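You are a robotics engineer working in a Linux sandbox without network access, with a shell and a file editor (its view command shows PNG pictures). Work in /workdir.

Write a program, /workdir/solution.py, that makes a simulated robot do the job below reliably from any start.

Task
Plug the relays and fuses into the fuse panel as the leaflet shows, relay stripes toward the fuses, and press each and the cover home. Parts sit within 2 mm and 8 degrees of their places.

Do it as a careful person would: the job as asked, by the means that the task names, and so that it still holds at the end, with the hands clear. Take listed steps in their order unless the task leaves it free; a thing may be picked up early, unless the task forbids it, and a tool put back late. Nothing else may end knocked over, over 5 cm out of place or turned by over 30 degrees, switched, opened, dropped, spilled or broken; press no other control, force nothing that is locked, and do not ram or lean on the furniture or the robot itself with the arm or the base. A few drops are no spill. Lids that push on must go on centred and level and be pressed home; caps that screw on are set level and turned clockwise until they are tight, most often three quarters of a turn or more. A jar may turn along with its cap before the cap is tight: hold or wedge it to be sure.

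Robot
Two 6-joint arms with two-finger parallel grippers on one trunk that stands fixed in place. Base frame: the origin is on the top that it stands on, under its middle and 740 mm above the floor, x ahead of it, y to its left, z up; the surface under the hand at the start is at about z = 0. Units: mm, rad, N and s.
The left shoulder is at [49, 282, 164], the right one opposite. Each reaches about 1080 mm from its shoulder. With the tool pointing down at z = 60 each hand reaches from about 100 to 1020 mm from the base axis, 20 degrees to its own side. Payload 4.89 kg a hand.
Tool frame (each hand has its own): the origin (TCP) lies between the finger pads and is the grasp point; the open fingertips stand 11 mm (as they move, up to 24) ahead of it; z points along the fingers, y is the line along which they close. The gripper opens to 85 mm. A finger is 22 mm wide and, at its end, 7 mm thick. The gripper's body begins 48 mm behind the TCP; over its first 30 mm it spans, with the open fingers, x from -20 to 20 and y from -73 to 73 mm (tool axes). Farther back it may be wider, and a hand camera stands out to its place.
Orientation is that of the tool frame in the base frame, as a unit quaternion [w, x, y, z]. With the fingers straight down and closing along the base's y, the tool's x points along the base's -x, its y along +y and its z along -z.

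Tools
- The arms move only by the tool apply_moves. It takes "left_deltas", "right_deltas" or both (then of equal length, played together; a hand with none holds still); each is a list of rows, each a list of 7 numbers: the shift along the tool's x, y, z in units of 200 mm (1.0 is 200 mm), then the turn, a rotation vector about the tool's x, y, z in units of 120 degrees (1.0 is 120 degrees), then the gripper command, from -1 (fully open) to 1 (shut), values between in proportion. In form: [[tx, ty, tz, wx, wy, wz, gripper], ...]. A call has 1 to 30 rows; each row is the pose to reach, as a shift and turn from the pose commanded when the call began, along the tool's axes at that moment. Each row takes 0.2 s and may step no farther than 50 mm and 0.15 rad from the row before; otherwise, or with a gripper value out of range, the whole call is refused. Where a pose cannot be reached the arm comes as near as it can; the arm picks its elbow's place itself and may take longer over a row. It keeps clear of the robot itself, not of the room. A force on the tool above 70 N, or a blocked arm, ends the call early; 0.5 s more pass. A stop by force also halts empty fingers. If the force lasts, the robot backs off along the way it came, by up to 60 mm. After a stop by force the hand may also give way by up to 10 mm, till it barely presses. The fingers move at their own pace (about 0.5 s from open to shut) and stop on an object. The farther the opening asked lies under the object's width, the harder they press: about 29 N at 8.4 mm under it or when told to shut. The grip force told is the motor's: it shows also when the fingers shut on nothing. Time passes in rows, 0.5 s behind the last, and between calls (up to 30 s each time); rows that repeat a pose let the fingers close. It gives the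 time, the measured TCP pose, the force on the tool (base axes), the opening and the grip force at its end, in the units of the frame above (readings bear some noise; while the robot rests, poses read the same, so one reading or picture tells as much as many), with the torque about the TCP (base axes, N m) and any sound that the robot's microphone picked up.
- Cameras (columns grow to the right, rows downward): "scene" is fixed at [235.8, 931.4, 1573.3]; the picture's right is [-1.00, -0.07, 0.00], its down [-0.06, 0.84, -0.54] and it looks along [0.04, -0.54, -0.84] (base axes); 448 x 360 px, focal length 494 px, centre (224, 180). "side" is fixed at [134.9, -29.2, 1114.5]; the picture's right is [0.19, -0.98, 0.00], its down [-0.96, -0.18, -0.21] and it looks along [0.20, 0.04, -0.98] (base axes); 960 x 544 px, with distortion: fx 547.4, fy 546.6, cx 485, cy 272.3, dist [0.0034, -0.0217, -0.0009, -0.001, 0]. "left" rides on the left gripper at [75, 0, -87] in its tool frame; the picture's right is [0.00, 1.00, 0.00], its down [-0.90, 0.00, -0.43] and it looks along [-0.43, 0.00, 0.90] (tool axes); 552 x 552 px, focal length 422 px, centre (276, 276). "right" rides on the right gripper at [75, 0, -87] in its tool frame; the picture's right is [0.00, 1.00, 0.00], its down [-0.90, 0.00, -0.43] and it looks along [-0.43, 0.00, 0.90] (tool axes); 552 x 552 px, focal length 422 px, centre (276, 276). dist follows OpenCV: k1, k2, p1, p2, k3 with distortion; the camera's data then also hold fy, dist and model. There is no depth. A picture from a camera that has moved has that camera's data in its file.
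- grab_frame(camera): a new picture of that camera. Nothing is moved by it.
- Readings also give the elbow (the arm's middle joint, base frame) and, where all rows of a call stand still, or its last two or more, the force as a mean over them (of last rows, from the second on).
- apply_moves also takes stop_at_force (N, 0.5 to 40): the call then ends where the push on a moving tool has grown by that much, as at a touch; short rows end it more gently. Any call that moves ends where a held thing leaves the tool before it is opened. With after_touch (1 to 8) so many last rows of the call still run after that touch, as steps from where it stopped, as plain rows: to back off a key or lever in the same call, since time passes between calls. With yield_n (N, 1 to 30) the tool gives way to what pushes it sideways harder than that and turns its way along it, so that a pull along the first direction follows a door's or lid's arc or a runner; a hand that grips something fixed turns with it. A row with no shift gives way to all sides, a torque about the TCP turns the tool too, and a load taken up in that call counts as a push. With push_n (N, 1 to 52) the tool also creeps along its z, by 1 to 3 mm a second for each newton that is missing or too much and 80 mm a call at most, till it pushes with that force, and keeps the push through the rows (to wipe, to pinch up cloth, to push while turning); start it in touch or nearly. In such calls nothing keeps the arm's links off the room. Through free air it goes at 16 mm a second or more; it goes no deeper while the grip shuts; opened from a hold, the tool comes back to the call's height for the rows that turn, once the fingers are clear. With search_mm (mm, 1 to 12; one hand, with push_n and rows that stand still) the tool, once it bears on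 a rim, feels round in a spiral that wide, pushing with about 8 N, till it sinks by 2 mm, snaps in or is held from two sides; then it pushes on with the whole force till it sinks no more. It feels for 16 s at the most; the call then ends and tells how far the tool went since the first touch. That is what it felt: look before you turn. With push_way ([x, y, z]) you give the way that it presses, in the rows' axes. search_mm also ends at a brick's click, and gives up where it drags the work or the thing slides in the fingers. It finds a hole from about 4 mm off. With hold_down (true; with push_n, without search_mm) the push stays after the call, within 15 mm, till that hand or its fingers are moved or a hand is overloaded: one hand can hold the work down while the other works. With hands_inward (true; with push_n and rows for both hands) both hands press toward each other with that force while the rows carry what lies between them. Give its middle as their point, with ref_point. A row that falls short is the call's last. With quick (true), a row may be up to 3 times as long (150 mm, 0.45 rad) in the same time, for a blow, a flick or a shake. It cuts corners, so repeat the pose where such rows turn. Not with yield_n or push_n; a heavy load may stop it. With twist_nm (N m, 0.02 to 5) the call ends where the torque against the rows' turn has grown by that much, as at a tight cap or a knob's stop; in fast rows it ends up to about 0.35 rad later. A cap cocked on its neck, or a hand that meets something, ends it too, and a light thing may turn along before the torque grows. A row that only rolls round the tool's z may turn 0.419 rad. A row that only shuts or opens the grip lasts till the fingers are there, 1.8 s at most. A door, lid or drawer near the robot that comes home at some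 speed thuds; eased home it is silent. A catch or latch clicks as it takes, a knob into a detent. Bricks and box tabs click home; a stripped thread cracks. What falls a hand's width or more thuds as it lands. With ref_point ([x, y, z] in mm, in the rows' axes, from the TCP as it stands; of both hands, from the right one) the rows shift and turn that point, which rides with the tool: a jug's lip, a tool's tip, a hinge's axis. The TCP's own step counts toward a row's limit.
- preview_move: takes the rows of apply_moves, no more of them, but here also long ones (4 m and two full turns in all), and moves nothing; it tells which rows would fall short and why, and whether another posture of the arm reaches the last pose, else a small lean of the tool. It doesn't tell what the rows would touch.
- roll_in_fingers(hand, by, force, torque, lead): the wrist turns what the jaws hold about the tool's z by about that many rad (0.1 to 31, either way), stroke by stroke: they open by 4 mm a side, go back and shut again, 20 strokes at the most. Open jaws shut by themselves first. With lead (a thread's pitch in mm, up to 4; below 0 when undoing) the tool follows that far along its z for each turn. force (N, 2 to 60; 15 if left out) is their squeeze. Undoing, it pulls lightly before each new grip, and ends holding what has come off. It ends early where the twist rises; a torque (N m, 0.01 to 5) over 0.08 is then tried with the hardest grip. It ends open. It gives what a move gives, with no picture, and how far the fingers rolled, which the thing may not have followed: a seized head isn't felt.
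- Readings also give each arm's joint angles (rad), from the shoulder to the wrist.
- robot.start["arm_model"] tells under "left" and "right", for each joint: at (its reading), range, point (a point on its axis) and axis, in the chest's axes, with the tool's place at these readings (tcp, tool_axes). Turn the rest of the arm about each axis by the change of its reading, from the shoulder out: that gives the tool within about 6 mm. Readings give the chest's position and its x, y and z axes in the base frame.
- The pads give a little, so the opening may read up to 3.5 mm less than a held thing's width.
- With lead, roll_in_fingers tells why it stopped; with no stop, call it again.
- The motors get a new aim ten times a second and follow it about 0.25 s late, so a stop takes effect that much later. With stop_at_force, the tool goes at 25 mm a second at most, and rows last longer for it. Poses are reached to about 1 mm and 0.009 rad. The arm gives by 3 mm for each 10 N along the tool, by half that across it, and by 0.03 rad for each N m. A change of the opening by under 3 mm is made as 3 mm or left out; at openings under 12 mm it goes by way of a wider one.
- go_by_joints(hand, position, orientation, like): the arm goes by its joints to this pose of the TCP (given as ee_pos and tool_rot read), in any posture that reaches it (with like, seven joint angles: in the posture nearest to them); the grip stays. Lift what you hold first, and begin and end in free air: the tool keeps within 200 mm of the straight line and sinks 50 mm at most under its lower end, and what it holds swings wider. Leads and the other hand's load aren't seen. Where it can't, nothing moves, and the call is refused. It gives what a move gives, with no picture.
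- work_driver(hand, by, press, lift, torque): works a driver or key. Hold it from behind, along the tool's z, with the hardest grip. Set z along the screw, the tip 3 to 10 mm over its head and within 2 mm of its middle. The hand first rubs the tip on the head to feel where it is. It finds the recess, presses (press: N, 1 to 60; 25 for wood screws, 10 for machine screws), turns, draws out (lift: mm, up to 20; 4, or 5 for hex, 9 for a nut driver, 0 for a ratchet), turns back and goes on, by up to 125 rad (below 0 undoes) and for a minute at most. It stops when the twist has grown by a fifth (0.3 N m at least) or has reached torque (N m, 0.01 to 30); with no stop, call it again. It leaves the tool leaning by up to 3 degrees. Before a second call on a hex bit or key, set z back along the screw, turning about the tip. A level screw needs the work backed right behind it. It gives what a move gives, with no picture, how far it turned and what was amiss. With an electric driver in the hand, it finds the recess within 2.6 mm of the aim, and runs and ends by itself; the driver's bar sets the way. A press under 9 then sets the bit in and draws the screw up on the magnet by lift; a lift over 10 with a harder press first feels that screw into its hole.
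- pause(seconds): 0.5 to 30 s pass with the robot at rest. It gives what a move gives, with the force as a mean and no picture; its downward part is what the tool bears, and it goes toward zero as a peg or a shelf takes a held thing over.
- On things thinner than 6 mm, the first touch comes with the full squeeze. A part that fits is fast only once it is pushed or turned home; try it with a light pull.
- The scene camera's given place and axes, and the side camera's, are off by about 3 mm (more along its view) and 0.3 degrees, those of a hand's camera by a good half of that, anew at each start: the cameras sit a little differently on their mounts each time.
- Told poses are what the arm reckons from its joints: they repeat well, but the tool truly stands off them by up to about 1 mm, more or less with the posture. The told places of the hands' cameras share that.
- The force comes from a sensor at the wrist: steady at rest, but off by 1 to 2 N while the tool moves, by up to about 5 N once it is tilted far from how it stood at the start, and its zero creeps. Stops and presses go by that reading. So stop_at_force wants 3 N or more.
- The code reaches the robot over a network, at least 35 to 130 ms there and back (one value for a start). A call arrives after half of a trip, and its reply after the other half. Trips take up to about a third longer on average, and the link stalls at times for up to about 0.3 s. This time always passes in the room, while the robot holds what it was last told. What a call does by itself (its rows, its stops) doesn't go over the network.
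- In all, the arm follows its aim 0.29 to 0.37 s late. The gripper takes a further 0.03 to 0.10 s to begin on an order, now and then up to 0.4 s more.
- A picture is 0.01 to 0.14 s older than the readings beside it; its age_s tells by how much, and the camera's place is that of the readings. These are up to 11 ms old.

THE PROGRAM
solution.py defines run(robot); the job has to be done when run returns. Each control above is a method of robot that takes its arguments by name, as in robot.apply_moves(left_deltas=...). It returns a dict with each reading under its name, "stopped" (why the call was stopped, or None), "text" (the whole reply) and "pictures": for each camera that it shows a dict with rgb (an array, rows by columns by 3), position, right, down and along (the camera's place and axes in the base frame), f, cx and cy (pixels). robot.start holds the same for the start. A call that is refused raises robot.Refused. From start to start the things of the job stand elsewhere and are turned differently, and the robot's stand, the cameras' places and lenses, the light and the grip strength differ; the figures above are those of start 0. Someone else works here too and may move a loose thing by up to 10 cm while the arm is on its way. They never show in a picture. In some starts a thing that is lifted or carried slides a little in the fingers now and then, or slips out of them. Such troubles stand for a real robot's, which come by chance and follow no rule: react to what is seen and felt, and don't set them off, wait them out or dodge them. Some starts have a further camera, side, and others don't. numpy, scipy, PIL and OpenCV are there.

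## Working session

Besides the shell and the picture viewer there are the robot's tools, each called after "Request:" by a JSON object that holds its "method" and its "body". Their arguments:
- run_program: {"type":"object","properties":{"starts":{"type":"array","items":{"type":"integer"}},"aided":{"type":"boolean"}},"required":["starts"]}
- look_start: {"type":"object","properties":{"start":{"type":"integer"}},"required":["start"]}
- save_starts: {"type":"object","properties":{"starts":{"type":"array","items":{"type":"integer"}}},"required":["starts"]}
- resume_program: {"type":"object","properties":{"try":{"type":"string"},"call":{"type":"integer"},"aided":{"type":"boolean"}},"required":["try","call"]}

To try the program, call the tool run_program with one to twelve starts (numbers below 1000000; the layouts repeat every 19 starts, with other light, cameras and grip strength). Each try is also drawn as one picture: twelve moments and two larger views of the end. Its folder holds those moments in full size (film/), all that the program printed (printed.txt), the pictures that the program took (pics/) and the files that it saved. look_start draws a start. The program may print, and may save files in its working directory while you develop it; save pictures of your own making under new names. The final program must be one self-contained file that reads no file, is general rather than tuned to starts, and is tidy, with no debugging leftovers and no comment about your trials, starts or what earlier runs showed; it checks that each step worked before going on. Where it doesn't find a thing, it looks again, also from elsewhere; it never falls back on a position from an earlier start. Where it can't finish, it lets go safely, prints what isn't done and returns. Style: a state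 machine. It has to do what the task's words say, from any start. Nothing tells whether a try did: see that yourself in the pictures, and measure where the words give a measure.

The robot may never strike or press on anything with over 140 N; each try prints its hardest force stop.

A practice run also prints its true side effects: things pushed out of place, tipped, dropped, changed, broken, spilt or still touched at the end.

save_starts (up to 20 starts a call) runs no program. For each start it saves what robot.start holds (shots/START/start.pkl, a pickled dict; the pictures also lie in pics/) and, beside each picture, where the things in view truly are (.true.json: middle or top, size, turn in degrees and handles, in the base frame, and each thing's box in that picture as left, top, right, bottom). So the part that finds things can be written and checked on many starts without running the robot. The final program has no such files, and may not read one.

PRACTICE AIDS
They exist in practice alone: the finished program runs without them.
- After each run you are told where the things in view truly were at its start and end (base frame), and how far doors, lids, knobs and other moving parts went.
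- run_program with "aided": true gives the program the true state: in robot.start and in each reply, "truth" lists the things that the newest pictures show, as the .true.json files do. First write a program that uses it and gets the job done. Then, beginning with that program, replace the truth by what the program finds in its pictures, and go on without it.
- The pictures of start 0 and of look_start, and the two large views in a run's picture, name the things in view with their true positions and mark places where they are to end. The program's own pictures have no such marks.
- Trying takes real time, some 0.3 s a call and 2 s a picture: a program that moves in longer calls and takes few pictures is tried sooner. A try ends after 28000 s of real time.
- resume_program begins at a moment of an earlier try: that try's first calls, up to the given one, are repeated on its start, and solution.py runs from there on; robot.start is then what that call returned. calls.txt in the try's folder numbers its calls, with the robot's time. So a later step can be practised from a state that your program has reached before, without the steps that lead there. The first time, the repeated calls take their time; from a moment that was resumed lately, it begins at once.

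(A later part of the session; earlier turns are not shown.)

Request:
{"method": "run_program", "body": {"starts": [300,301,302,303,304,305]}}

```text
start 300: the program ran to its end; ended at 1776 s after 972 calls; force stops 0; side effects: none; picture: runs/039_start300/film.png
truly, at the start (base frame, mm): black relay middle [468.0, 268.0, 14.0], turned 127.0 degrees; blue relay middle [426.0, 389.0, 14.0], turned 99.0 degrees; black relay middle [222.0, 107.0, 14.0], turned -7.0 degrees; white relay middle [294.0, 408.0, 14.0], turned 132.0 degrees; blue relay middle [502.0, 174.0, 14.0], turned -135.0 degrees; green fuse middle [493.0, -156.0, 4.0], turned -125.0 degrees; yellow fuse middle [281.0, -455.0, 4.0], turned -16.0 degrees; red fuse middle [426.0, -207.0, 4.0], turned 153.0 degrees; green fuse middle [475.0, -436.0, 4.0], turned 52.0 degrees; orange fuse middle [200.0, -155.0, 4.0], turned -143.0 degrees; blue fuse middle [374.0, -425.0, 4.0], turned 67.0 degrees; yellow fuse middle [336.0, -188.0, 4.0], turned 5.0 degrees; orange fuse middle [498.0, -241.0, 4.0], turned 105.0 degrees; fuse cover middle [410.0, -32.0, 14.0], turned 87.0 degrees; leaflet middle [639.0, -10.0, 133.0], turned -90.0 degrees; relay block middle [320.0, 275.0, 11.0], turned -90.0 degrees
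truly, at the end (base frame, mm): black relay middle [354.0, 86.0, 34.0], turned -90.0 degrees; blue relay middle [354.0, 38.0, 34.0], turned -90.0 degrees; black relay middle [354.0, -10.0, 34.0], turned -89.0 degrees; white relay middle [354.0, -58.0, 34.0], turned -90.0 degrees; blue relay middle [354.0, -106.0, 34.0], turned -90.0 degrees; green fuse middle [290.0, 84.0, 31.0], turned 90.0 degrees; yellow fuse middle [290.0, -77.0, 31.0], turned 90.0 degrees; red fuse middle [290.0, 30.0, 31.0], turned -90.0 degrees; green fuse middle [290.0, 3.0, 31.0], turned 90.0 degrees; orange fuse middle [290.0, -104.0, 31.0], turned 90.0 degrees; blue fuse middle [290.0, -50.0, 31.0], turned 90.0 degrees; yellow fuse middle [290.0, 58.0, 31.0], turned -90.0 degrees; orange fuse middle [290.0, -24.0, 31.0], turned -90.0 degrees; fuse cover middle [290.0, -10.0, 40.0], turned -90.0 degrees
All parts and the cover are pressed home.

start 301: the program ran to its end; ended at 1487 s after 781 calls; force stops 0; side effects: none; picture: runs/039_start301/film.png
truly, at the start (base frame, mm): black relay middle [252.0, 68.0, 14.0], turned -150.0 degrees; blue relay middle [359.0, 120.0, 14.0], turned -7.0 degrees; black relay middle [293.0, 366.0, 14.0], turned -70.0 degrees; white relay middle [351.0, 366.0, 14.0], turned -54.0 degrees; blue relay middle [467.0, 199.0, 14.0], turned 14.0 degrees; green fuse middle [508.0, -372.0, 4.0], turned 99.0 degrees; yellow fuse middle [521.0, -303.0, 4.0], turned 52.0 degrees; red fuse middle [530.0, -242.0, 4.0], turned 24.0 degrees; green fuse middle [206.0, -131.0, 4.0], turned 113.0 degrees; orange fuse middle [205.0, -367.0, 4.0], turned 167.0 degrees; blue fuse middle [423.0, -242.0, 4.0], turned -11.0 degrees; yellow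 fuse middle [234.0, -224.0, 4.0], turned 125.0 degrees; orange fuse middle [175.0, -255.0, 4.0], turned 107.0 degrees; fuse cover middle [502.0, -4.0, 14.0], turned -79.0 degrees; leaflet middle [688.0, -89.0, 133.0], turned -88.0 degrees; fuse block middle [370.0, -335.0, 11.0], turned -90.0 degrees
truly, at the end (base frame, mm): black relay middle [404.0, -60.0, 34.0], turned -91.0 degrees; blue relay middle [404.0, -156.0, 34.0], turned -90.0 degrees; black relay middle [404.0, 36.0, 34.0], turned -90.0 degrees; white relay middle [404.0, -108.0, 34.0], turned -90.0 degrees; blue relay middle [404.0, -12.0, 34.0], turned -89.0 degrees; green fuse middle [340.0, 35.0, 31.0], turned 90.0 degrees; yellow fuse middle [340.0, 8.0, 31.0], turned 90.0 degrees; red fuse middle [340.0, -19.0, 31.0], turned 90.0 degrees; green fuse middle [340.0, -46.0, 31.0], turned 90.0 degrees; orange fuse middle [340.0, -73.0, 31.0], turned -90.0 degrees; blue fuse middle [340.0, -100.0, 31.0], turned 90.0 degrees; yellow fuse middle [340.0, -127.0, 31.0], turned 90.0 degrees; orange fuse middle [340.0, -154.0, 31.0], turned -90.0 degrees; fuse cover middle [340.0, -60.0, 40.0], turned -90.0 degrees
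All parts and the cover are pressed home.

start 302: the program ran to its end; ended at 2029 s after 1024 calls; force stops 0; side effects: none; picture: runs/039_start302/film.png
truly, at the start (base frame, mm): black relay middle [397.0, 357.0, 14.0], turned -23.0 degrees; blue relay middle [451.0, 177.0, 14.0], turned -101.0 degrees; black relay middle [248.0, 260.0, 14.0], turned 140.0 degrees; white relay middle [295.0, 152.0, 14.0], turned 89.0 degrees; blue relay middle [461.0, 299.0, 14.0], turned 37.0 degrees; green fuse middle [537.0, -336.0, 4.0], turned 48.0 degrees; yellow fuse middle [201.0, -93.0, 4.0], turned 25.0 degrees; red fuse middle [188.0, -250.0, 4.0], turned 118.0 degrees; green fuse middle [486.0, -234.0, 4.0], turned 170.0 degrees; orange fuse middle [219.0, -342.0, 4.0], turned 126.0 degrees; blue fuse middle [518.0, -153.0, 4.0], turned 10.0 degrees; yellow fuse middle [543.0, -390.0, 4.0], turned -2.0 degrees; orange fuse middle [269.0, -234.0, 4.0], turned 159.0 degrees; fuse cover middle [482.0, -1.0, 14.0], turned 103.0 degrees; fuse block middle [370.0, -335.0, 11.0], turned -90.0 degrees; leaflet middle [689.0, -60.0, 133.0], turned -90.0 degrees
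truly, at the end (base frame, mm): black relay middle [404.0, 36.0, 34.0], turned -90.0 degrees; blue relay middle [404.0, -12.0, 34.0], turned -89.0 degrees; black relay middle [404.0, -60.0, 34.0], turned -90.0 degrees; white relay middle [404.0, -108.0, 34.0], turned -90.0 degrees; blue relay middle [404.0, -156.0, 34.0], turned -90.0 degrees; green fuse middle [340.0, -46.0, 31.0], turned 90.0 degrees; yellow fuse middle [340.0, 8.0, 31.0], turned 90.0 degrees; red fuse middle [340.0, -19.0, 31.0], turned -90.0 degrees; green fuse middle [340.0, 35.0, 31.0], turned 90.0 degrees; orange fuse middle [340.0, -154.0, 31.0], turned -90.0 degrees; blue fuse middle [340.0, -100.0, 31.0], turned -90.0 degrees; yellow fuse middle [340.0, -127.0, 31.0], turned 90.0 degrees; orange fuse middle [340.0, -73.0, 31.0], turned -90.0 degrees; fuse cover middle [340.0, -60.0, 40.0], turned -90.0 degrees
All parts and the cover are pressed home.

start 303: the program ran to its end; ended at 2175 s after 1078 calls; force stops 0; side effects: none; picture: runs/039_start303/film.png
truly, at the start (base frame, mm): black relay middle [465.0, 361.0, 14.0], turned -99.0 degrees; blue relay middle [253.0, 129.0, 14.0], turned 113.0 degrees; black relay middle [381.0, 192.0, 20.0], turned 62.0 degrees; white relay middle [280.0, 278.0, 14.0], turned -75.0 degrees; blue relay middle [272.0, 184.0, 14.0], turned 12.0 degrees; green fuse middle [220.0, 26.0, 4.0], turned -164.0 degrees; yellow fuse middle [222.0, -348.0, 4.0], turned 46.0 degrees; red fuse middle [312.0, -345.0, 4.0], turned 41.0 degrees; green fuse middle [217.0, -232.0, 4.0], turned 5.0 degrees; orange fuse middle [454.0, -362.0, 4.0], turned 119.0 degrees; blue fuse middle [523.0, -327.0, 4.0], turned 160.0 degrees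; yellow fuse middle [507.0, -266.0, 4.0], turned 4.0 degrees; orange fuse middle [226.0, -49.0, 4.0], turned 15.0 degrees; fuse cover middle [498.0, 107.0, 14.0], turned -106.0 degrees; leaflet middle [669.0, -17.0, 133.0], turned -90.0 degrees; fuse block middle [370.0, -235.0, 11.0], turned -90.0 degrees
truly, at the end (base frame, mm): black relay middle [404.0, 40.0, 34.0], turned -90.0 degrees; blue relay middle [404.0, 88.0, 34.0], turned -90.0 degrees; black relay middle [404.0, 136.0, 34.0], turned -90.0 degrees; white relay middle [404.0, -8.0, 34.0], turned -90.0 degrees; blue relay middle [404.0, -56.0, 34.0], turned -90.0 degrees; green fuse middle [340.0, 135.0, 31.0], turned -90.0 degrees; yellow fuse middle [340.0, -27.0, 31.0], turned -90.0 degrees; red fuse middle [340.0, 81.0, 31.0], turned 90.0 degrees; green fuse middle [340.0, 54.0, 31.0], turned 90.0 degrees; orange fuse middle [340.0, -55.0, 31.0], turned -90.0 degrees; blue fuse middle [340.0, 0.0, 31.0], turned 90.0 degrees; yellow fuse middle [340.0, 108.0, 31.0], turned -90.0 degrees; orange fuse middle [340.0, 27.0, 31.0], turned -90.0 degrees; fuse cover middle [340.0, 40.0, 40.0], turned -90.0 degrees
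All parts and the cover are pressed home.

start 304: the program ran to its end; ended at 1506 s after 810 calls; force stops 0; side effects: none; picture: runs/039_start304/film.png
truly, at the start (base frame, mm): black relay middle [465.0, 181.0, 14.0], turned -152.0 degrees; blue relay middle [427.0, 326.0, 14.0], turned 172.0 degrees; black relay middle [245.0, -14.0, 14.0], turned -23.0 degrees; white relay middle [342.0, 341.0, 14.0], turned -77.0 degrees; blue relay middle [450.0, -43.0, 14.0], turned -96.0 degrees; green fuse middle [578.0, -408.0, 4.0], turned 40.0 degrees; yellow fuse middle [463.0, -305.0, 4.0], turned 83.0 degrees; red fuse middle [490.0, -213.0, 4.0], turned 171.0 degrees; green fuse middle [228.0, -402.0, 4.0], turned 140.0 degrees; orange fuse middle [276.0, -193.0, 4.0], turned 7.0 degrees; blue fuse middle [286.0, -268.0, 4.0], turned -105.0 degrees; yellow fuse middle [467.0, -435.0, 4.0], turned -102.0 degrees; orange fuse middle [234.0, -111.0, 4.0], turned -159.0 degrees; fuse cover middle [514.0, -44.0, 14.0], turned -90.0 degrees; leaflet middle [665.0, -2.0, 133.0], turned -89.0 degrees; relay block middle [344.0, 224.0, 11.0], turned -91.0 degrees
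truly, at the end (base frame, mm): black relay middle [404.0, 36.0, 34.0], turned -90.0 degrees; blue relay middle [404.0, -156.0, 34.0], turned -90.0 degrees; black relay middle [404.0, -60.0, 34.0], turned -90.0 degrees; white relay middle [404.0, -108.0, 34.0], turned -89.0 degrees; blue relay middle [404.0, -12.0, 34.0], turned -90.0 degrees; green fuse middle [340.0, -46.0, 31.0], turned -90.0 degrees; yellow fuse middle [340.0, 8.0, 31.0], turned -90.0 degrees; red fuse middle [340.0, -19.0, 31.0], turned -90.0 degrees; green fuse middle [340.0, 35.0, 31.0], turned 90.0 degrees; orange fuse middle [340.0, -154.0, 31.0], turned 90.0 degrees; blue fuse middle [340.0, -100.0, 31.0], turned 90.0 degrees; yellow fuse middle [340.0, -127.0, 31.0], turned 90.0 degrees; orange fuse middle [340.0, -73.0, 31.0], turned -90.0 degrees; fuse cover middle [340.0, -60.0, 40.0], turned -90.0 degrees
All parts and the cover are pressed home.

start 305: the program ran to its end; ended at 1727 s after 865 calls; force stops 0; side effects: none; picture: runs/039_start305/film.png
truly, at the start (base frame, mm): black relay middle [207.0, 418.0, 14.0], turned -123.0 degrees; blue relay middle [286.0, 143.0, 14.0], turned 81.0 degrees; black relay middle [231.0, 472.0, 14.0], turned 30.0 degrees; white relay middle [356.0, 355.0, 14.0], turned -75.0 degrees; blue relay middle [484.0, 424.0, 14.0], turned 12.0 degrees; green fuse middle [231.0, 118.0, 4.0], turned 175.0 degrees; yellow fuse middle [517.0, -25.0, 4.0], turned -106.0 degrees; red fuse middle [180.0, -243.0, 4.0], turned -134.0 degrees; green fuse middle [226.0, -46.0, 4.0], turned -102.0 degrees; orange fuse middle [410.0, -398.0, 4.0], turned 171.0 degrees; blue fuse middle [234.0, 5.0, 4.0], turned -90.0 degrees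; yellow fuse middle [531.0, -108.0, 4.0], turned -160.0 degrees; orange fuse middle [220.0, -380.0, 4.0], turned 7.0 degrees; fuse cover middle [514.0, 129.0, 14.0], turned -99.0 degrees; leaflet middle [678.0, 1.0, 133.0], turned -89.0 degrees; fuse block middle [370.0, -235.0, 11.0], turned -90.0 degrees
truly, at the end (base frame, mm): black relay middle [404.0, 40.0, 34.0], turned -90.0 degrees; blue relay middle [404.0, -56.0, 34.0], turned -90.0 degrees; black relay middle [404.0, 136.0, 34.0], turned -90.0 degrees; white relay middle [404.0, -8.0, 34.0], turned -90.0 degrees; blue relay middle [404.0, 88.0, 34.0], turned -90.0 degrees; green fuse middle [340.0, 135.0, 31.0], turned -90.0 degrees; yellow fuse middle [340.0, -27.0, 31.0], turned 90.0 degrees; red fuse middle [340.0, 81.0, 31.0], turned 90.0 degrees; green fuse middle [340.0, 54.0, 31.0], turned 90.0 degrees; orange fuse middle [340.0, 27.0, 31.0], turned -90.0 degrees; blue fuse middle [340.0, 0.0, 31.0], turned 90.0 degrees; yellow fuse middle [340.0, 108.0, 31.0], turned -90.0 degrees; orange fuse middle [340.0, -55.0, 31.0], turned -90.0 degrees; fuse cover middle [340.0, 40.0, 40.0], turned -90.0 degrees
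All parts and the cover are pressed home.
```

```bash
cd /workdir; ls runs/039_start300; cp solution.py /tmp/solution_039.py; cp -r src /tmp/src_039; ls dev; cat dev/track.py dev/at.py dev/show.sh dev/resume.py
```

```text
calls.txt
film
film.png
pics
printed.txt
solution.py
at.py
base0.py
brief.sh
collect.py
covercases.py
dc.sh
dragstats.py
dropcover.py
e1.py
e2.py
e3.py
e4.py
e5.py
e6.py
e7.py
ed.py
evalclose.py
evalcover.py
evaldrop.py
evalhand.py
evalnear.py
evalodd.py
evalplan.py
evalslide.py
evalslide2.py
evalsurvey.py
exp0.py
fake.py
fromsnap.py
geo.py
heldfit.py
inhand.py
kin0.py
letgostats.py
lib.py
mont.py
oddcases.py
pics.py
plugstats.py
prev.py
reexam.py
resume.py
resurvey.py
show.sh
sidetones.py
stopstats.py
stress.py
trace.py
track.py
truth.py
truthworld.py
exec(open('/workdir/dev/lib.py').read())
# track.py RUN NAME [from shot]: true places of a part whenever they change
S,pic=shots(sys.argv[1]); seen=[]
for i,s in enumerate(S):
    for t in s['truth'] or []:
        k=(t['centre'],t['yaw'],t['tilt'])
        if t['name']==sys.argv[2] and not any(length(np.array(k[0])-o[0])<2 and abs(k[2]-o[2])<5 for o in seen):
            seen.append(k)
            if i>=int(sys.argv[3] if len(sys.argv)>3 else 0): print(i,s['state'],s['call'],k)
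exec(open('/workdir/dev/lib.py').read())
# at.py RUN x,y,z from to [count] [half]: enlarged crops of the pictures that show a point best
run=sys.argv[1]; S,pic=shots(run); c=np.array(eval(sys.argv[2]),float); n=int(sys.argv[5]) if len(sys.argv)>5 else 8; H=float(sys.argv[6]) if len(sys.argv)>6 else 60
C=[]
for i in range(int(sys.argv[3]),min(int(sys.argv[4]),len(S))):
    p=pic(i,False)
    if p.shows(c[None,None])[0,0]: C.append((length(p.eye-c),i,p))
ims=[]
for d,i,p in sorted(sorted(C,key=lambda c:c[0])[:n],key=lambda c:c[1]):
    uv=p.project(c[None])[0][0]; W=int(2*H*p.focal/d)
    im=cv2.resize(np.uint8(255*(cv2.getRectSubPix(p.rgb,(W,W),tuple(map(float,uv-0.5)))/255.)**0.75),(300,300),interpolation=cv2.INTER_CUBIC)
    s=S[i]
    if s['part'] and s['state']!='SURVEY': draw(im,p,Thing(*s['part']).boxes(),k=300/W,off=uv-W/2)
    cv2.putText(im,f"{i} {s['state']} d{d:.0f}",(2,12),0,0.4,(255,255,0)); ims.append(im)
mont(ims,4,'work/m.png',1)
#!/bin/bash
# show.sh run step [max lines]
awk -v s="$2" '/^[A-Z_]+ [0-9]+ /{on=($2==s)} on' runs/$1/log.txt | grep -v -E "^(PLAN|APPROACH|PICK|CARRY) " | cut -c1-${W:-170} | sed 's/  */ /g' | sed -n "${3:-1,60}p"
# usage: resume.py RUN CALL STATE [STOP_AFTER]  -> builds solution.py
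import sys,pickle,zlib,base64,subprocess
run,call,state=sys.argv[1],int(sys.argv[2]),sys.argv[3]
data=zlib.decompress(pickle.load(open(f'/workdir/runs/{run}/snaps.pkl','rb'))[call,state])
open('/tmp/res.py','w').write('RESUME=%r\nSTOP_AFTER=%s\n'%(base64.b64encode(zlib.compress(pickle.dumps((state,call,data)))),sys.argv[4] if len(sys.argv)>4 else 99))
subprocess.run(['/workdir/build.sh','dev/trace.py','/tmp/res.py'])
```

View /workdir/runs/039_start303/film.png

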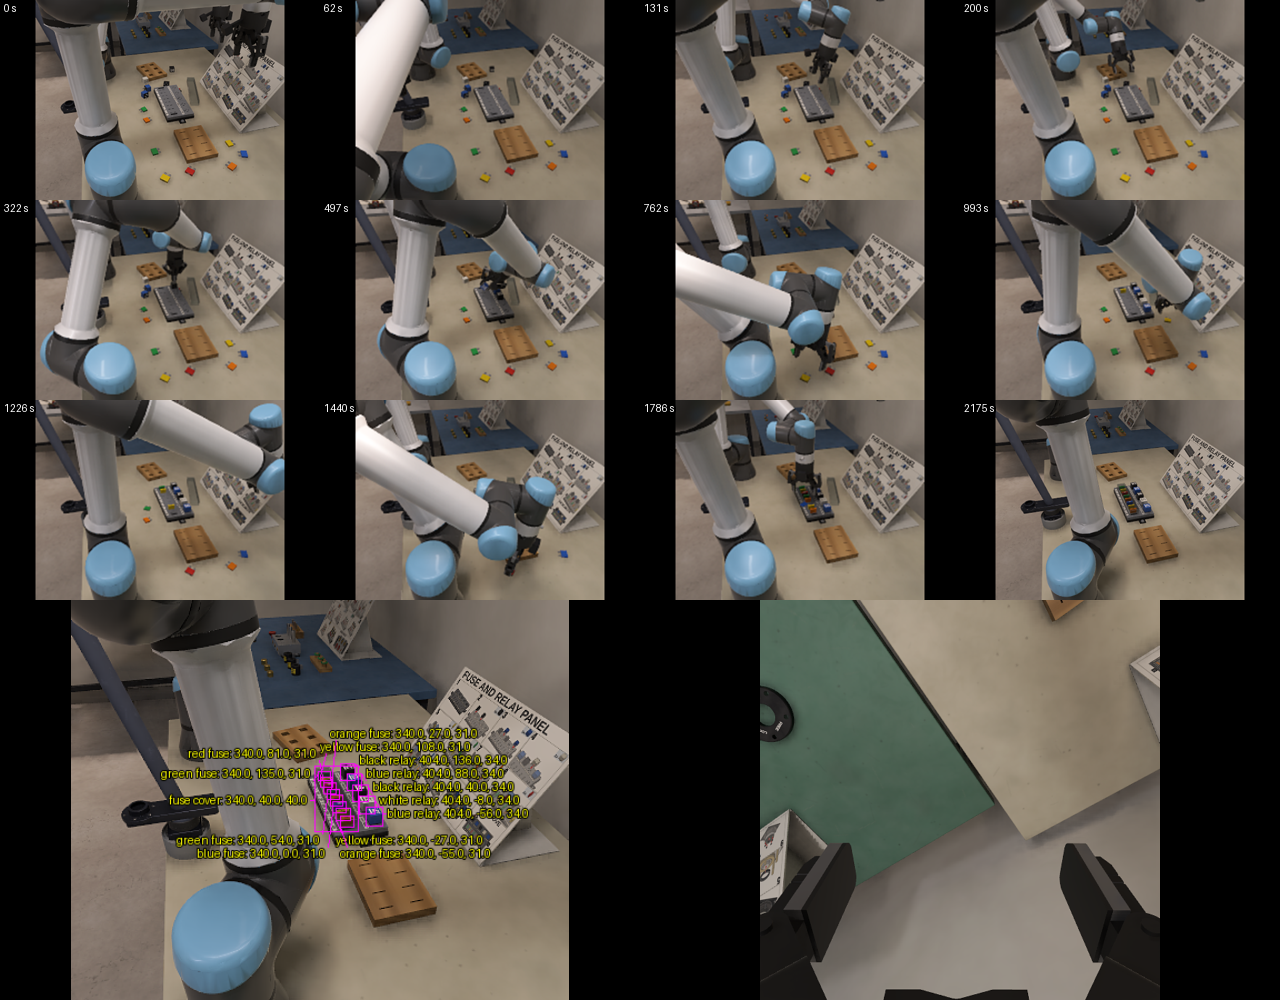

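```bash
cd /workdir; export OMP_NUM_THREADS=1; python3 dev/track.py 038_start235 "white relay"; dev/show.sh 038_start235 5 1,50; python3 dev/at.py 038_start235 363,28,47 98 140 8 70
```

```text
0 FIND_PANEL 9 ([322.0, 115.0, 14.0], -174.0, 90)
29 SURVEY 127 ([321.0, 128.0, 14.0], -166.0, 90)
99 SURVEY 455 ([363.0, 28.0, 47.0], -123.0, 170)
```

View /workdir/work/m.png

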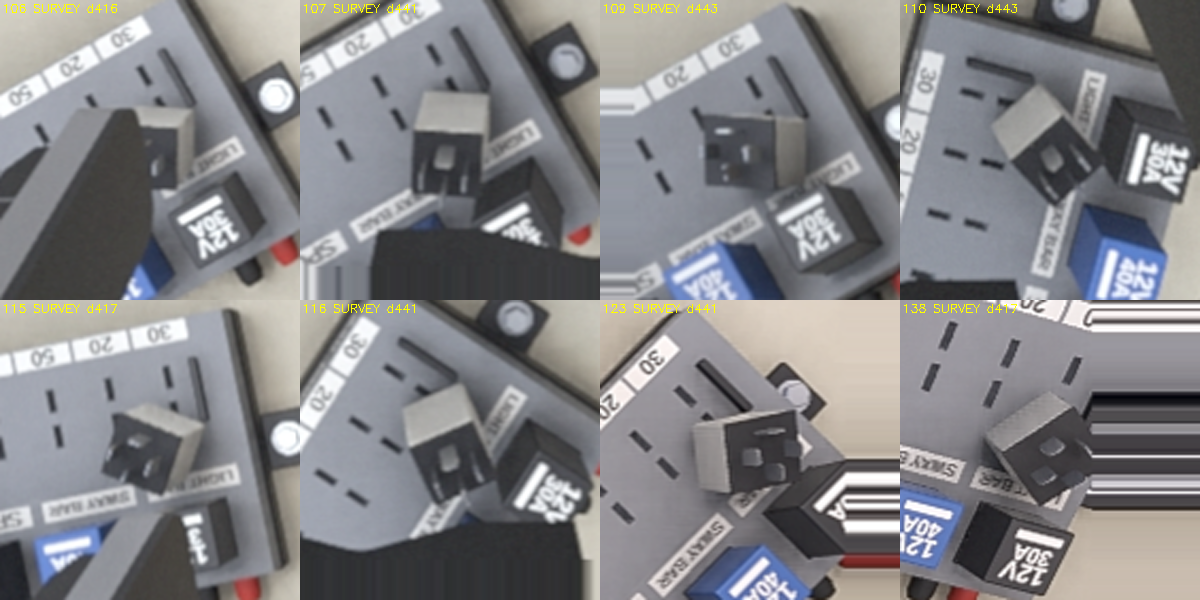

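```bash
cd /workdir; export OMP_NUM_THREADS=1; grep -n -E "^SURVEY|stock|INDUCED|examine" runs/038_start235/log.txt | tail -42 | cut -c1-260; cat dev/resurvey.py; cat dev/evaldrop.py
```

```text
259:SURVEY 4  #933 t1823 r1540
260:    examine pic 254 [599.4 166.7  26.8] z [-9.  1.  5.] ev 0.47 False
261:    examine pic 254 [591.7 -63.   28.3] z [-9.  1.  5.] ev 0.51 False
262:    examine pic 254 [593.5 -46.4  31.3] z [-9. -3.  4.] ev 0.47 False
263:    examine pic 254 [ 586.  -223.4   35.8] z [-5. -7.  4.] ev 0.38 False
264:    examine pic 254 [ 592.8 -119.3   52.8] z [-9. -0. -5.] ev 0.46 False
265:    examine pic 254 [-42.8  52.9  14. ] z [-1. 10.  0.] ev 0.43 False
266:    examine pic 254 [-43.   53.2  14. ] z [10.  1.  0.] ev 0.47 False
267:    examine pic 254 [ 785.  -366.    24.8] z [ 0.  0. 10.] ev 0.44 False
268:    examine pic 254 [ 814.9 -300.7   20.5] z [ -0. -10.   0.] ev 0.50 False
269:    examine pic 254 [594.1 -41.7  35.4] z [ 1. 10.  0.] ev 0.50 False
270:    examine pic 254 [598.4 166.8  27.9] z [-8.  0.  5.] ev 0.49 False
271:    examine pic 254 [ 595.3 -216.1   48.8] z [-7. -7. -2.] ev 0.37 False
272:    examine pic 254 [426.5 -33.9  39.8] z [  0.  -0. -10.] ev 0.35 False
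273:    examine pic 254 [382.6  56.   62.1] z [-2. -8. -6.] ev 0.39 False
274:    examine pic 254 [412.6  17.9  19.2] z [  0.  -0. -10.] ev 0.38 False
275:    examine pic 254 [ -4.7 -29.2  14. ] z [ 3. 10.  0.] ev 0.42 False
276:    examine pic 254 [423.8  16.   39.8] z [  0.  -0. -10.] ev 0.38 False
277:    examine pic 254 [ 417.9 -114.5   45.1] z [10. -1. -1.] ev 0.43 False
278:    examine pic 254 [ 370.7 -162.5   19.3] z [10.  3. -0.] ev 0.39 False
279:    examine pic 254 [363.2  28.2  41.2] z [ -1.   1. -10.] ev 0.60 False
280:    examine pic 254 [ 358.2 -168.1   40. ] z [  0. -10.   0.] ev 0.37 False
281:    examine pic 254 [  11.  -386.1   13.5] z [-4. -9. -0.] ev 0.00 False
282:    examine pic 254 [ 800.4 -253.2   38.6] z [ 5.  3. -8.] ev 0.53 False
283:    examine pic 254 [  49.5 -366.1   14. ] z [-8. -6.  0.] ev 0.00 False
284:    examine pic 254 [ 104.8 -461.7   14. ] z [ 7. -7.  0.] ev 0.28 False
285:    examine pic 254 [ 594.6 -131.7   51.2] z [-9. -3. -5.] ev 0.44 False
286:    examine pic 254 [ 810.4 -287.4   24. ] z [ 4. -7. -6.] ev 0.47 False
287:    examine pic 254 [423.8  16.   39.8] z [  0.  -0. -10.] ev 0.38 False
288:    examine pic 254 [362.4  27.5  41.3] z [ -2.   0. -10.] ev 0.57 False
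289:    examine pic 254 [ 103.7 -376.    14. ] z [-7. -7.  0.] ev 0.23 False
290:    stock 18 [('relay block', 432, 256), ('fuse block', 371, -334), ('yellow fuse', 467, -249), ('blue fuse', 468, -387), ('orange fuse', 233, -169), ('orange fuse', 463, -101), ('red fuse', 177, -257), ('green fuse', 201, -28), ('green fuse', 282, -396), 
292:    examine pic 255 [606.2 -44.9  56.7] z [-9.  1.  5.] ev 0.47 False
293:    examine pic 256 [591.1 -60.5  29.6] z [ 1. 10. -0.] ev 0.34 False
294:    examine pic 257 [591.7 -61.   28. ] z [-9.  1.  5.] ev 0.43 False
295:    examine pic 258 [590.  -68.4  28.8] z [-8. -1.  5.] ev 0.44 False
296:SURVEY 4  #999 t1996 r1880
297:    stock 18 [('fuse block', 371, -334), ('relay block', 433, 256), ('orange fuse', 463, -101), ('yellow fuse', 186, -106), ('yellow fuse', 467, -248), ('blue fuse', 469, -386), ('red fuse', 177, -257), ('green fuse', 282, -396), ('green fuse', 201, -27), 
299:    examine pic 273 [ -61.5 -629.8   24.7] z [10. -0. -1.] ev 0.41 False
300:    examine pic 274 [ -55.6 -639.2   14. ] z [6. 8. 0.] ev 0.37 False
301:    examine pic 275 [ -55.4 -639.    24.8] z [ 0.  0. 10.] ev 0.30 False
302:SURVEY 4  #1056 t2102 r1939
exec(open('/workdir/dev/fake.py').read())
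def surveys(run):
    """yields (job, pictures, truth) for each scan of a run"""
    S,pic=shots(run); groups=[]
    for i,s in enumerate(S):
        if s['state'] in('FIND_PANEL','SURVEY'):
            if groups and groups[-1][-1]==i-1 and len(groups[-1])<14: groups[-1].append(i)
            else: groups.append([i])
    for g in groups:
        later=next(s for s in S[g[0]:] if s['things']); T={}
        for i in g:
            for t in S[i]['truth'] or []: T[t['name'],tuple(t['centre'])]=t
        T=[thing_of(t) for t in T.values() if t['name'].split()[-1] in('fuse','relay','cover') and abs(t['centre'][1])<650]
        things=[Thing(*t) for t in later['things']]; panel=[t for t in things if t.kind=='panel'][0]
        def seated(t): return t.kind!='cover' and any(length(origin_of(panel.pose@home_on_panel(k,n))-origin_of(t.pose))<4 for k,c,n in STEPS if k==t.kind)
        job=Job(FakeRobot(start_of(int(run.split('start')[1])%19)))
        job.fixed=[panel]+[t for t in things if t.kind=='leaflet']+[t for t in T if seated(t)]
        loose=[t for t in T if not seated(t)]; job.steps=[(t.kind,t.colour,0) for t in loose]
        yield g,job,[pic(i,False) for i in g],loose
if __name__=='__main__':
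  for run in sys.argv[1:]:
    for g,job,P,loose in surveys(run):
        t0=time.time(); C=[]; _c=choose
        def choose(c,n,l): C[:]=c; return _c(c,n,l)
        job.take_stock(P); choose=_c
        got=[t for t in job.rig.things if t not in job.fixed and 'block' not in t.kind]; sc={id(t):s for s,t in C}
        near=lambda t,L:any(u.name==t.name and length(u.centre-t.centre)<12 for u in L)
        print(run,g[0],'%.0fs'%(time.time()-t0),'blocks',sum('block' in t.kind for t in job.rig.things),'MISS',[(t.name,*t.centre[:2].astype(int).tolist(),round(max([float(s) for s,u in C if u.name==t.name and length(u.centre-t.centre)<12],default=0),2)) for t in loose if not near(t,got)],
              'FALSE',[(t.name,*t.centre.astype(int).tolist(),round(float(sc[id(t)]),2)) for t in got if not near(t,loose)],'least true %.2f'%min(sc[id(t)] for t in got if near(t,loose)),flush=True)
exec(open('/workdir/dev/fake.py').read())
import copy
base={s:world(s) for s in (0,1,2,3,4,5,6,8,9,10,12,13,18)}
def case(seed):
    rng=np.random.default_rng(seed); s=rng.choice(list(base)); job=copy.deepcopy(base[s]); n=rng.integers(0,14)
    for i in range(n+1):
        k,c,_=job.steps[0]; job.part=[t for t in job.rig.things if (t.kind,t.colour)==(k,c) and t not in job.fixed][0]
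        if i<n: job.part.pose=job.home(job.rig.arms[0]); job.fixed.append(job.part); job.steps=job.steps[1:]
    while True:
        xy=job.fixed[0].centre[:2]+rng.normal(0,1,2)*(130,230); atts=LAID_DOWN[k][:4]*2+STANDING[k]; a=rng.integers(len(atts))
        fl=floor_under(np.r_[xy,0],job.others); job.part.pose=at_rest(k,atts[a],*xy,rng.uniform(0,6.3),fl)
        pts=placed(job.part.pose,outline_points(k))
        if min(b.distance(pts).min() for b in POST+[b for t in job.others for b in t.boxes()])>-0.5 and min(length(pts[:,:2]-(60,y)).min() for y in(420,-420))>76 and xy[0]<job.fixed[1].pose[0,3] and abs(xy[1])<560: break
    return job,f'{seed} L{s} n{n} {job.part.name} {xy.round()} fl{fl:.0f} att{a}'
if __name__=='__main__':
  good=0; seeds=eval(sys.argv[1])
  for seed in seeds:
    job,txt=case(seed); t0=time.time(); seq,ok=simulate(job,8); good+=ok
    if not ok or len(seq)>3 or time.time()-t0>25 or any('^' in x and int(x.split('^')[1][:3])>250 for x in seq): print(txt,'+'.join(seq),'' if ok else 'FAIL','%.0fs'%(time.time()-t0),flush=True)
  print(good,'of',len(seeds))
```

```bash
cd /workdir; export OMP_NUM_THREADS=1; grep -n -E "^SURVEY|stock|INDUCED" runs/038_start235/log.txt | cut -c1-420 | sed 's/fuse/f/g'; grep -c examine runs/038_start235/log.txt; grep -n -E "examine.*\[36[0-9]\.[0-9 ] +2[0-9]" runs/038_start235/log.txt;  cat dev/fake.py
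```

```text
3:    stock 18 
25:    INDUCED drop at [376.  24. 109.]
27:SURVEY 0  #124 t228 r123
28:    stock 18 [('relay block', 433, 256), ('f block', 370, -334), ('blue f', 469, -386), ('yellow f', 466, -249), ('yellow f', 186, -107), ('orange f', 462, -101), ('orange f', 233, -168), ('red f', 177, -257), ('green f', 281, -395), ('green f', 201, -28), ('black relay', 501, 183), ('blue relay', 264, 264), ('white relay', 315, 126), ('blue relay', 418, 92), ('cover', 540, -313), ('blac
102:    INDUCED drop at [ 408. -103.  129.]
104:SURVEY 3  #329 t604 r302
105:    stock 18 [('f block', 371, -334), ('relay block', 433, 256), ('blue f', 469, -386), ('orange f', 233, -168), ('red f', 177, -257), ('orange f', 463, -101), ('yellow f', 467, -248), ('green f', 201, -28), ('green f', 282, -395), ('yellow f', 186, -106), ('blue relay', 388, -227), ('cover', 540, -312), ('white relay', 315, 127)]
142:    INDUCED drop at [374. -43. 103.]
144:SURVEY 4  #452 t834 r424
145:    stock 18 [('f block', 371, -334), ('relay block', 433, 256), ('yellow f', 186, -106), ('blue f', 469, -386), ('orange f', 463, -101), ('green f', 201, -28), ('yellow f', 467, -248), ('red f', 177, -257), ('orange f', 233, -168), ('green f', 282, -396), ('cover', 540, -312), ('white relay', 794, 535)]
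149:SURVEY 4  #502 t907 r482
150:    stock 18 [('relay block', 433, 256), ('f block', 371, -334), ('blue f', 469, -386), ('red f', 177, -257), ('green f', 282, -396), ('orange f', 233, -168), ('green f', 201, -28), ('orange f', 463, -101), ('yellow f', 467, -248), ('yellow f', 186, -106), ('cover', 540, -313), ('white relay', 789, -560)]
156:SURVEY 4  #558 t1006 r586
157:    stock 18 [('relay block', 432, 256), ('f block', 371, -334), ('blue f', 469, -386), ('yellow f', 467, -248), ('orange f', 233, -168), ('orange f', 463, -101), ('red f', 177, -257), ('green f', 282, -395), ('green f', 201, -27), ('cover', 540, -313), ('yellow f', 186, -107), ('white relay', 789, -272)]
165:SURVEY 4  #619 t1116 r674
166:    stock 18 [('relay block', 433, 256), ('f block', 371, -334), ('yellow f', 466, -248), ('orange f', 233, -168), ('blue f', 468, -386), ('red f', 177, -257), ('orange f', 463, -101), ('green f', 282, -395), ('green f', 201, -27), ('yellow f', 186, -106), ('cover', 540, -312), ('white relay', -42, -497)]
172:SURVEY 4  #685 t1264 r754
203:    stock 18 [('relay block', 433, 256), ('f block', 371, -334), ('blue f', 469, -386), ('orange f', 233, -168), ('yellow f', 467, -248), ('green f', 282, -396), ('orange f', 463, -101), ('green f', 201, -27), ('red f', 177, -257), ('yellow f', 186, -106), ('cover', 540, -313), ('white relay', -14, -680)]
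209:SURVEY 4  #745 t1401 r1112
240:    stock 18 [('relay block', 432, 256), ('f block', 371, -335), ('blue f', 469, -387), ('red f', 177, -257), ('yellow f', 467, -248), ('green f', 282, -396), ('orange f', 233, -169), ('green f', 201, -28), ('orange f', 463, -102), ('cover', 540, -313), ('yellow f', 186, -107), ('white relay', 603, 77)]
245:SURVEY 4  #807 t1554 r1364
246:    stock 18 [('relay block', 433, 256), ('f block', 371, -334), ('yellow f', 466, -248), ('blue f', 469, -386), ('orange f', 463, -101), ('orange f', 233, -168), ('yellow f', 186, -106), ('red f', 177, -257), ('green f', 201, -28), ('green f', 282, -395), ('cover', 540, -312), ('white relay', -42, 56)]
252:SURVEY 4  #873 t1702 r1456
253:    stock 18 [('relay block', 432, 256), ('f block', 370, -334), ('blue f', 468, -387), ('yellow f', 467, -249), ('orange f', 463, -101), ('green f', 281, -396), ('yellow f', 186, -107), ('orange f', 233, -168), ('green f', 201, -28), ('cover', 539, -312), ('red f', 177, -257), ('white relay', -40, -398)]
259:SURVEY 4  #933 t1823 r1540
290:    stock 18 [('relay block', 432, 256), ('f block', 371, -334), ('yellow f', 467, -249), ('blue f', 468, -387), ('orange f', 233, -169), ('orange f', 463, -101), ('red f', 177, -257), ('green f', 201, -28), ('green f', 282, -396), ('yellow f', 186, -107), ('cover', 540, -313), ('white relay', 591, -63)]
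296:SURVEY 4  #999 t1996 r1880
297:    stock 18 [('f block', 371, -334), ('relay block', 433, 256), ('orange f', 463, -101), ('yellow f', 186, -106), ('yellow f', 467, -248), ('blue f', 469, -386), ('red f', 177, -257), ('green f', 282, -396), ('green f', 201, -27), ('cover', 540, -313), ('orange f', 233, -168), ('white relay', -41, -629)]
302:SURVEY 4  #1056 t2102 r1939
151
201:    examine pic 183 [362.5  28.4  42.7] z [ -1.   1. -10.] ev 0.54 False
279:    examine pic 254 [363.2  28.2  41.2] z [ -1.   1. -10.] ev 0.60 False
288:    examine pic 254 [362.4  27.5  41.3] z [ -2.   0. -10.] ev 0.57 False
exec(open('/workdir/dev/lib.py').read())
class FakeRobot:
    def __init__(s,start): s.start=start
def world(s):
    D=dataset(s); old=pickle.load(open(f'/workdir/work/things{s}.pkl','rb'))
    panel=[t for t in old if t.kind=='panel'][0]
    things=[thing_of(t) for t in D['truth']]+[panel]
    things=[t for t in things if abs(t.centre[1])<600]
    for k in ('relay block','fuse block','leaflet'):
        if not any(t.kind==k for t in things): things+=[t for t in old if t.kind==k]
    for t in things: t.facing_known=True
    job=Job(FakeRobot(D['start'])); lf=[t for t in things if t.kind=='leaflet'][0]
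    job.rig.things=things; job.fixed=[panel,lf]; job.panels={a:panel.pose for a in job.rig.arms}
    job.rig.keep_out=[WALL.moved(lf.pose)]+[b.moved(panel.pose) for b in NEXT_TABLES]
    return job
def simulate(job,most=6,routes=True):
    out=[]
    for n in range(most):
        t0=time.time(); job.tries=n+1; WAY.clear(); st=job.plan(); m=job.move; dt=time.time()-t0
        if st is not State.APPROACH: return out+['NONE'],False
        tool=job.part.pose@m.grasp; tag=('i' if m.plugs_in else 'F' if m.opening else 'D')+m.arm.name[0]+'%.0f'%(np.arccos(min(1,-tool[2,2]))/DEG)+('' if WAY['m']==55 else '/%d'%WAY['m'])
        if m.opening and not m.plugs_in and m.goal[2,2]>0.9: tag+='up'
        if routes:
            arm=m.arm; ok=False
            for op,margin,q in itertools.product((85,m.opening),SELF_MARGINS,PARKINGS):
                arm.aim=arm.chain.tool(PARKINGS[0]); arm.opening=op; arm.reply=dict(arm.reply); arm.reply[arm.name+'_finger_gap']=op
                if job.rig.route(arm,raised(tool,HOVER),q,margin) is not None: ok=True; break
            if not ok: out.append(tag+'!go'); job.failures.append((arm,tool)); continue
            if m.opening:
                arm.aim=raised(tool,HOVER); arm.opening=0; arm.reply=dict(arm.reply); arm.reply[arm.name+'_finger_gap']=28
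                al=job.rig.things; job.rig.things=job.others; load=placed(inverse(m.grasp),outline_points(job.part.kind)); path=None
                for margin,q in itertools.product(SELF_MARGINS,PARKINGS):
                    path=job.rig.route(arm,raised(m.goal@m.grasp,HOVER),q,margin,load)
                    if path is not None: break
                job.rig.things=al; arm.reply[arm.name+'_finger_gap']=85
                if path is None: out.append(tag+'!carry'); job.failures.append((arm,m.goal@m.grasp)); continue
                if path[:,2,3].max()>150: tag+='^%d'%path[:,2,3].max()
        out.append(tag+('(%.0fs)'%dt if dt>15 else ''))
        if m.plugs_in: job.part.pose=m.goal; return out,True
        job.part.pose=m.goal if m.opening else between(job.part.pose,m.goal,0.9)
        if not m.opening and job.part.kind=='fuse' and abs(job.part.pose[2,1])<0.3:
            c=job.part.centre; job.part.pose=at_rest('fuse',LYING['fuse'],*c[:2],heading(job.part.pose[:3,1])+np.pi/2,floor_under(c,job.others))
    return out,False
WAY={}
_room=Rig.room
def _r(s,arm,margin,*a,**k):
    if a: WAY['m']=margin
    return _room(s,arm,margin,*a,**k)
Rig.room=_r
```

```bash
cd /workdir; export OMP_NUM_THREADS=1; python3 dev/track.py 038_start232 "red fuse" | head -20; dev/show.sh 038_start232 11 1,46; python3 dev/at.py 038_start232 251,-63,40 250 330 8 50
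```

```text
0 FIND_PANEL 9 ([326.0, -503.0, 4.0], -147.0, 88)
234 LOCATE 1268 ([420.0, -186.0, 4.0], -90.0, 88)
238 SURVEY 1293 ([246.0, -64.0, 40.0], -73.0, 88)
257 LOCATE 1364 ([249.0, -64.0, 40.0], -76.0, 88)
267 LOCATE 1412 ([258.0, -63.0, 40.0], -85.0, 88)
290 LOCATE 1498 ([246.0, -62.0, 40.0], -84.0, 88)
305 LOCATE 1564 ([255.0, -58.0, 40.0], -87.0, 88)
315 LOCATE 1610 ([249.0, -60.0, 40.0], -87.0, 88)
325 LOCATE 1664 ([252.0, -61.0, 40.0], -87.0, 88)
335 LOCATE 1709 ([243.0, -62.0, 40.0], -87.0, 88)
355 LOCATE 1799 ([249.0, -62.0, 40.0], -89.0, 88)
360 LOCATE 1822 ([252.0, -58.0, 40.0], -86.0, 88)
365 LOCATE 1845 ([255.0, -62.0, 40.0], -83.0, 88)
LOCATE 11 ('fuse', 'red') #1245 t2574 r1272
 examine pic 231 [ 330.7 -501.4 4.2] z [8. 5. 0.] ev 0.90 True
 examine pic 232 [ 330.9 -501.1 4.2] z [8. 5. 0.] ev 0.81 True
 move right fetch lean 13 open 45.1 merit 1.19 to [ 420. -169. 4.6]
 refit pic 233 [1. 0.6 0. ] 0.8deg ev 0.75
SET_DOWN 11 #1261 t2601 r1286
 #1263 r [ 419.8 -174.8 26.6] F [-0.5 1.8 2.6] gap 29.3 4 stop 
LOCATE 11 ('fuse', 'red') #1265 t2609 r1288
 examine pic 234 [ 420.2 -181.3 4.2] z [ 0. 10. 0.] ev 0.86 True
 examine pic 235 [ 420.3 -181. 4.2] z [ 0. 10. 0.] ev 0.81 True
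 move left plug lean 48 open 45.1 merit 1.89 to [239.3 -21.2 48. ]
 refit pic 236 [-0.4 -1.9 0. ] 0.5deg ev 0.82
 INDUCED drop at [270. -61. 137.]
 go FAILED left [239.3 -41. 97.4] at [263.2 -57.1 137.9]
SURVEY 11 #1287 t2647 r1305
 examine pic 251 [332.3 34.9 11.5] z [ 5. 1. -9.] ev 0.60 True
 examine pic 251 [250.9 -62.2 40.2] z [-10. -3. 0.] ev 0.71 False
 examine pic 251 [332.3 34.8 11.5] z [ 5. 1. -9.] ev 0.60 True
 stock 18 [('relay block', 269, 223), ('fuse block', 270, -335), ('blue fuse', 436, -273), ('red fuse', 250, -62), ('cover', 399, 61)]
LOCATE 11 ('fuse', 'red') #1337 t2739 r1360
 examine pic 252 [251.8 -63. 40.2] z [10. 3. 0.] ev 0.81 False
 examine pic 253 [251.5 -63.2 40.2] z [10. 3. 0.] ev 0.75 False
 examine pic 254 [251.5 -63.3 40.2] z [10. 3. 0.] ev 0.71 False
 examine pic 255 [251.4 -63.3 40.2] z [10. 3. 0.] ev 0.71 False
 move left drag lean 0 open 0.0 merit 0.00 to [281.6 -56.7 40.2]
 refit pic 256 [-0.4 0. 0. ] 1.1deg ev 0.66
DRAG 11 #1357 t2823 r1416
 #1359 l [251.5 -63.2 79.2] F [0.6 0.2 0.1] gap 0.0 3.5 stop 
 #1360 l [270.4 -60.2 80.4] F [-2.6 -0.6 8.1] gap 0.0 5 
LOCATE 11 ('fuse', 'red') #1361 t2831 r1418
 examine pic 257 [253.9 -64.3 40.2] z [10. 2. 0.] ev 0.89 False
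 examine pic 258 [253.4 -64.1 40.2] z [10. 2. 0.] ev 0.73 False
 examine pic 259 [253.6 -64.1 40.2] z [10. 2. 0.] ev 0.70 False
 examine pic 260 [253.8 -64. 40.2] z [10. 2. 0.] ev 0.68 False
 move right drag lean 0 open 0.0 merit 0.00 to [284.1 -58. 40.2]
 refit pic 261 [0.3 1.2 0. ] 1.1deg ev 0.73
DRAG 11 #1380 t2895 r1493
 #1382 r [254.3 -63.5 78.4] F [-0.8 1.3 2.6] gap 0.0 3.5 stop 
 #1383 r [274.6 -60. 81.2] F [-0.9 1.3 7.3] gap 0.0 5 
LOCATE 11 ('fuse', 'red') #1384 t2903 r1495
 examine pic 262 [251.8 -61.7 40. ] z [10. 1. -0.] ev 0.84 False
 examine pic 263 [252.9 -63.8 40.2] z [10. 1. 0.] ev 0.72 False
 examine pic 264 [252.4 -64.5 40.2] z [10. 1. 0.] ev 0.64 False
 examine pic 265 [251.9 -64.4 40.2] z [10. 1. 0.] ev 0.65 False
 move left drag lean 0 open 0.0 merit 0.00 to [282.6 -59.8 40.2]
 refit pic 266 [-0.2 -0.8 0. ] 0.1deg ev 0.80
```

View /workdir/work/m.png

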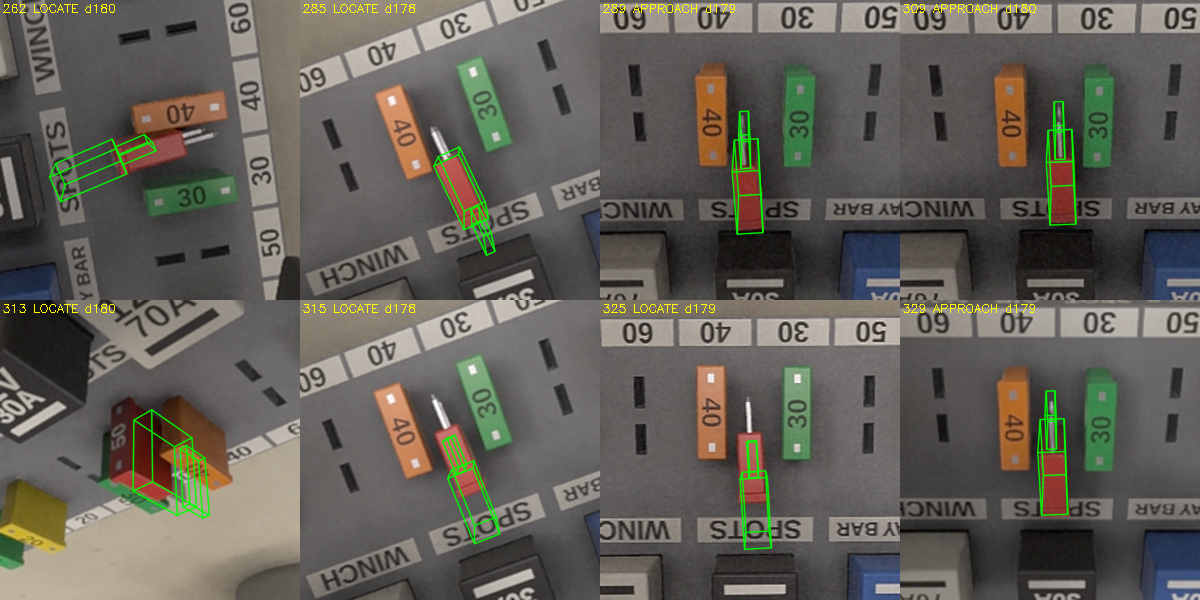

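```bash
cd /workdir; export OMP_NUM_THREADS=1; python3 dev/track.py 038_start234 "red fuse" | head -20; dev/show.sh 038_start234 11 8,52; python3 dev/at.py 038_start234 222,-86,30 235 262 8 70
```

```text
0 FIND_PANEL 9 ([313.0, -390.0, 4.0], 177.0, 88)
245 PICK 1261 ([312.0, -388.0, 4.0], -160.0, 88)
246 SURVEY 1270 ([222.0, -86.0, 30.0], -80.0, 88)
265 LOCATE 1336 ([220.0, -87.0, 30.0], -80.0, 88)
285 LOCATE 1407 ([211.0, -88.0, 30.0], -75.0, 88)
291 LOCATE 1437 ([202.0, -84.0, 30.0], -43.0, 88)
297 LOCATE 1465 ([191.0, -92.0, 30.0], -47.0, 88)
 INDUCED drop at [204. -81. 140.]
 go FAILED right [190.2 -48.4 98.1] at [199.6 -69.5 141.1]
SURVEY 11 #1267 t2477 r1597
 stock 18 [('relay block', 221, 176), ('fuse block', 220, -383), ('blue fuse', 394, -187), ('red fuse', 221, -79), ('cover', 351, -5)]
LOCATE 11 ('fuse', 'red') #1313 t2541 r1634
 examine pic 260 [222.2 -79.7 30.2] z [-2. 10. 0.] ev 0.87 False
 examine pic 261 [222.1 -79.8 30.2] z [-2. 10. 0.] ev 0.78 False
 examine pic 262 [222. -79.8 30.2] z [-2. 10. 0.] ev 0.76 False
 examine pic 263 [222.1 -79.8 30.2] z [-2. 10. 0.] ev 0.75 False
 move left drag lean 36 open 0.0 merit 0.00 to [ 62.6 -96.7 30.6]
 refit pic 264 [0.3 0.4 0. ] 0.6deg ev 0.86
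DRAG 11 #1329 t2599 r1703
 #1331 l [225.7 -83.3 60.4] F [ 0. -1.1 2.2] gap 0.0 3.5 stop 
 #1332 l [ 67.4 -110.9 50.2] F [-0.7 -0.8 1.1] gap 0.0 5 
LOCATE 11 ('fuse', 'red') #1333 t2610 r1706
 examine pic 265 [ 92.4 -111.3 24.6] z [-3. -2. 9.] ev 0.15 True
SURVEY 11 #1336 t2620 r1730
 stock 18 [('relay block', 221, 176), ('fuse block', 220, -383), ('blue fuse', 395, -187), ('red fuse', 220, -81), ('cover', 352, -4)]
LOCATE 11 ('fuse', 'red') #1380 t2680 r1760
 examine pic 280 [219.5 -81. 30.2] z [ 2. -10. 0.] ev 0.85 False
 examine pic 281 [219.4 -80.8 30.2] z [ 2. -10. 0.] ev 0.78 False
 examine pic 282 [219.3 -80.7 32.6] z [ 2. -10. 2.] ev 0.80 False
 examine pic 283 [219.3 -80.5 30.2] z [ 2. -10. 0.] ev 0.76 False
 move right drag lean 18 open 0.0 merit 0.00 to [ 63.6 -119.1 30.6]
 refit pic 284 [0.4 0.9 0. ] 3.1deg ev 0.78
DRAG 11 #1397 t2742 r1835
 #1399 r [217.3 -78.1 60. ] F [1.8 0.1 1.2] gap 0.0 3.5 stop 
 #1400 r [ 60.1 -106.2 29.3] F [ 2.1 -0.5 -0.8] gap 0.0 5 
LOCATE 11 ('fuse', 'red') #1401 t2754 r1839
 examine pic 285 [ 110.5 -109.5 25.3] z [-0. 3. 10.] ev 0.17 True
LOCATE 11 ('fuse', 'red') #1407 t2768 r1848
 examine pic 286 [210.8 -80.8 30.2] z [-3. 10. 0.] ev 0.83 False
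 examine pic 287 [210.6 -80.7 30.2] z [-2. 10. 0.] ev 0.76 False
 examine pic 288 [210.8 -81. 30.2] z [-3. 10. 0.] ev 0.75 False
 examine pic 289 [210.7 -81. 30.2] z [-3. 10. 0.] ev 0.71 False
 move right drag lean 0 open 0.0 merit 0.00 to [ 50.3 -98.2 30.6]
 refit pic 290 [-0.7 -0.5 0. ] 0.3deg ev 0.78
DRAG 11 #1426 t2835 r1913
 #1428 r [210.8 -80.5 58.7] F [1.2 0. 0.9] gap 0.0 3.5 stop 
 #1429 r [ 53.5 -109.2 32. ] F [ 1.1 0. -0.3] gap 0.0 5 heard: pop
LOCATE 11 ('fuse', 'red') #1430 t2846 r1916
 examine pic 291 [ 102.7 -101.1 22.1] z [-2. 2. 9.] ev 0.18 True
LOCATE 11 ('fuse', 'red') #1437 t2863 r1924
 examine pic 292 [198.6 -79. 30.2] z [ 7. -7. 0.] ev 0.82 False
 examine pic 293 [198.5 -78.9 30.2] z [ 7. -7. 0.] ev 0.79 False
```

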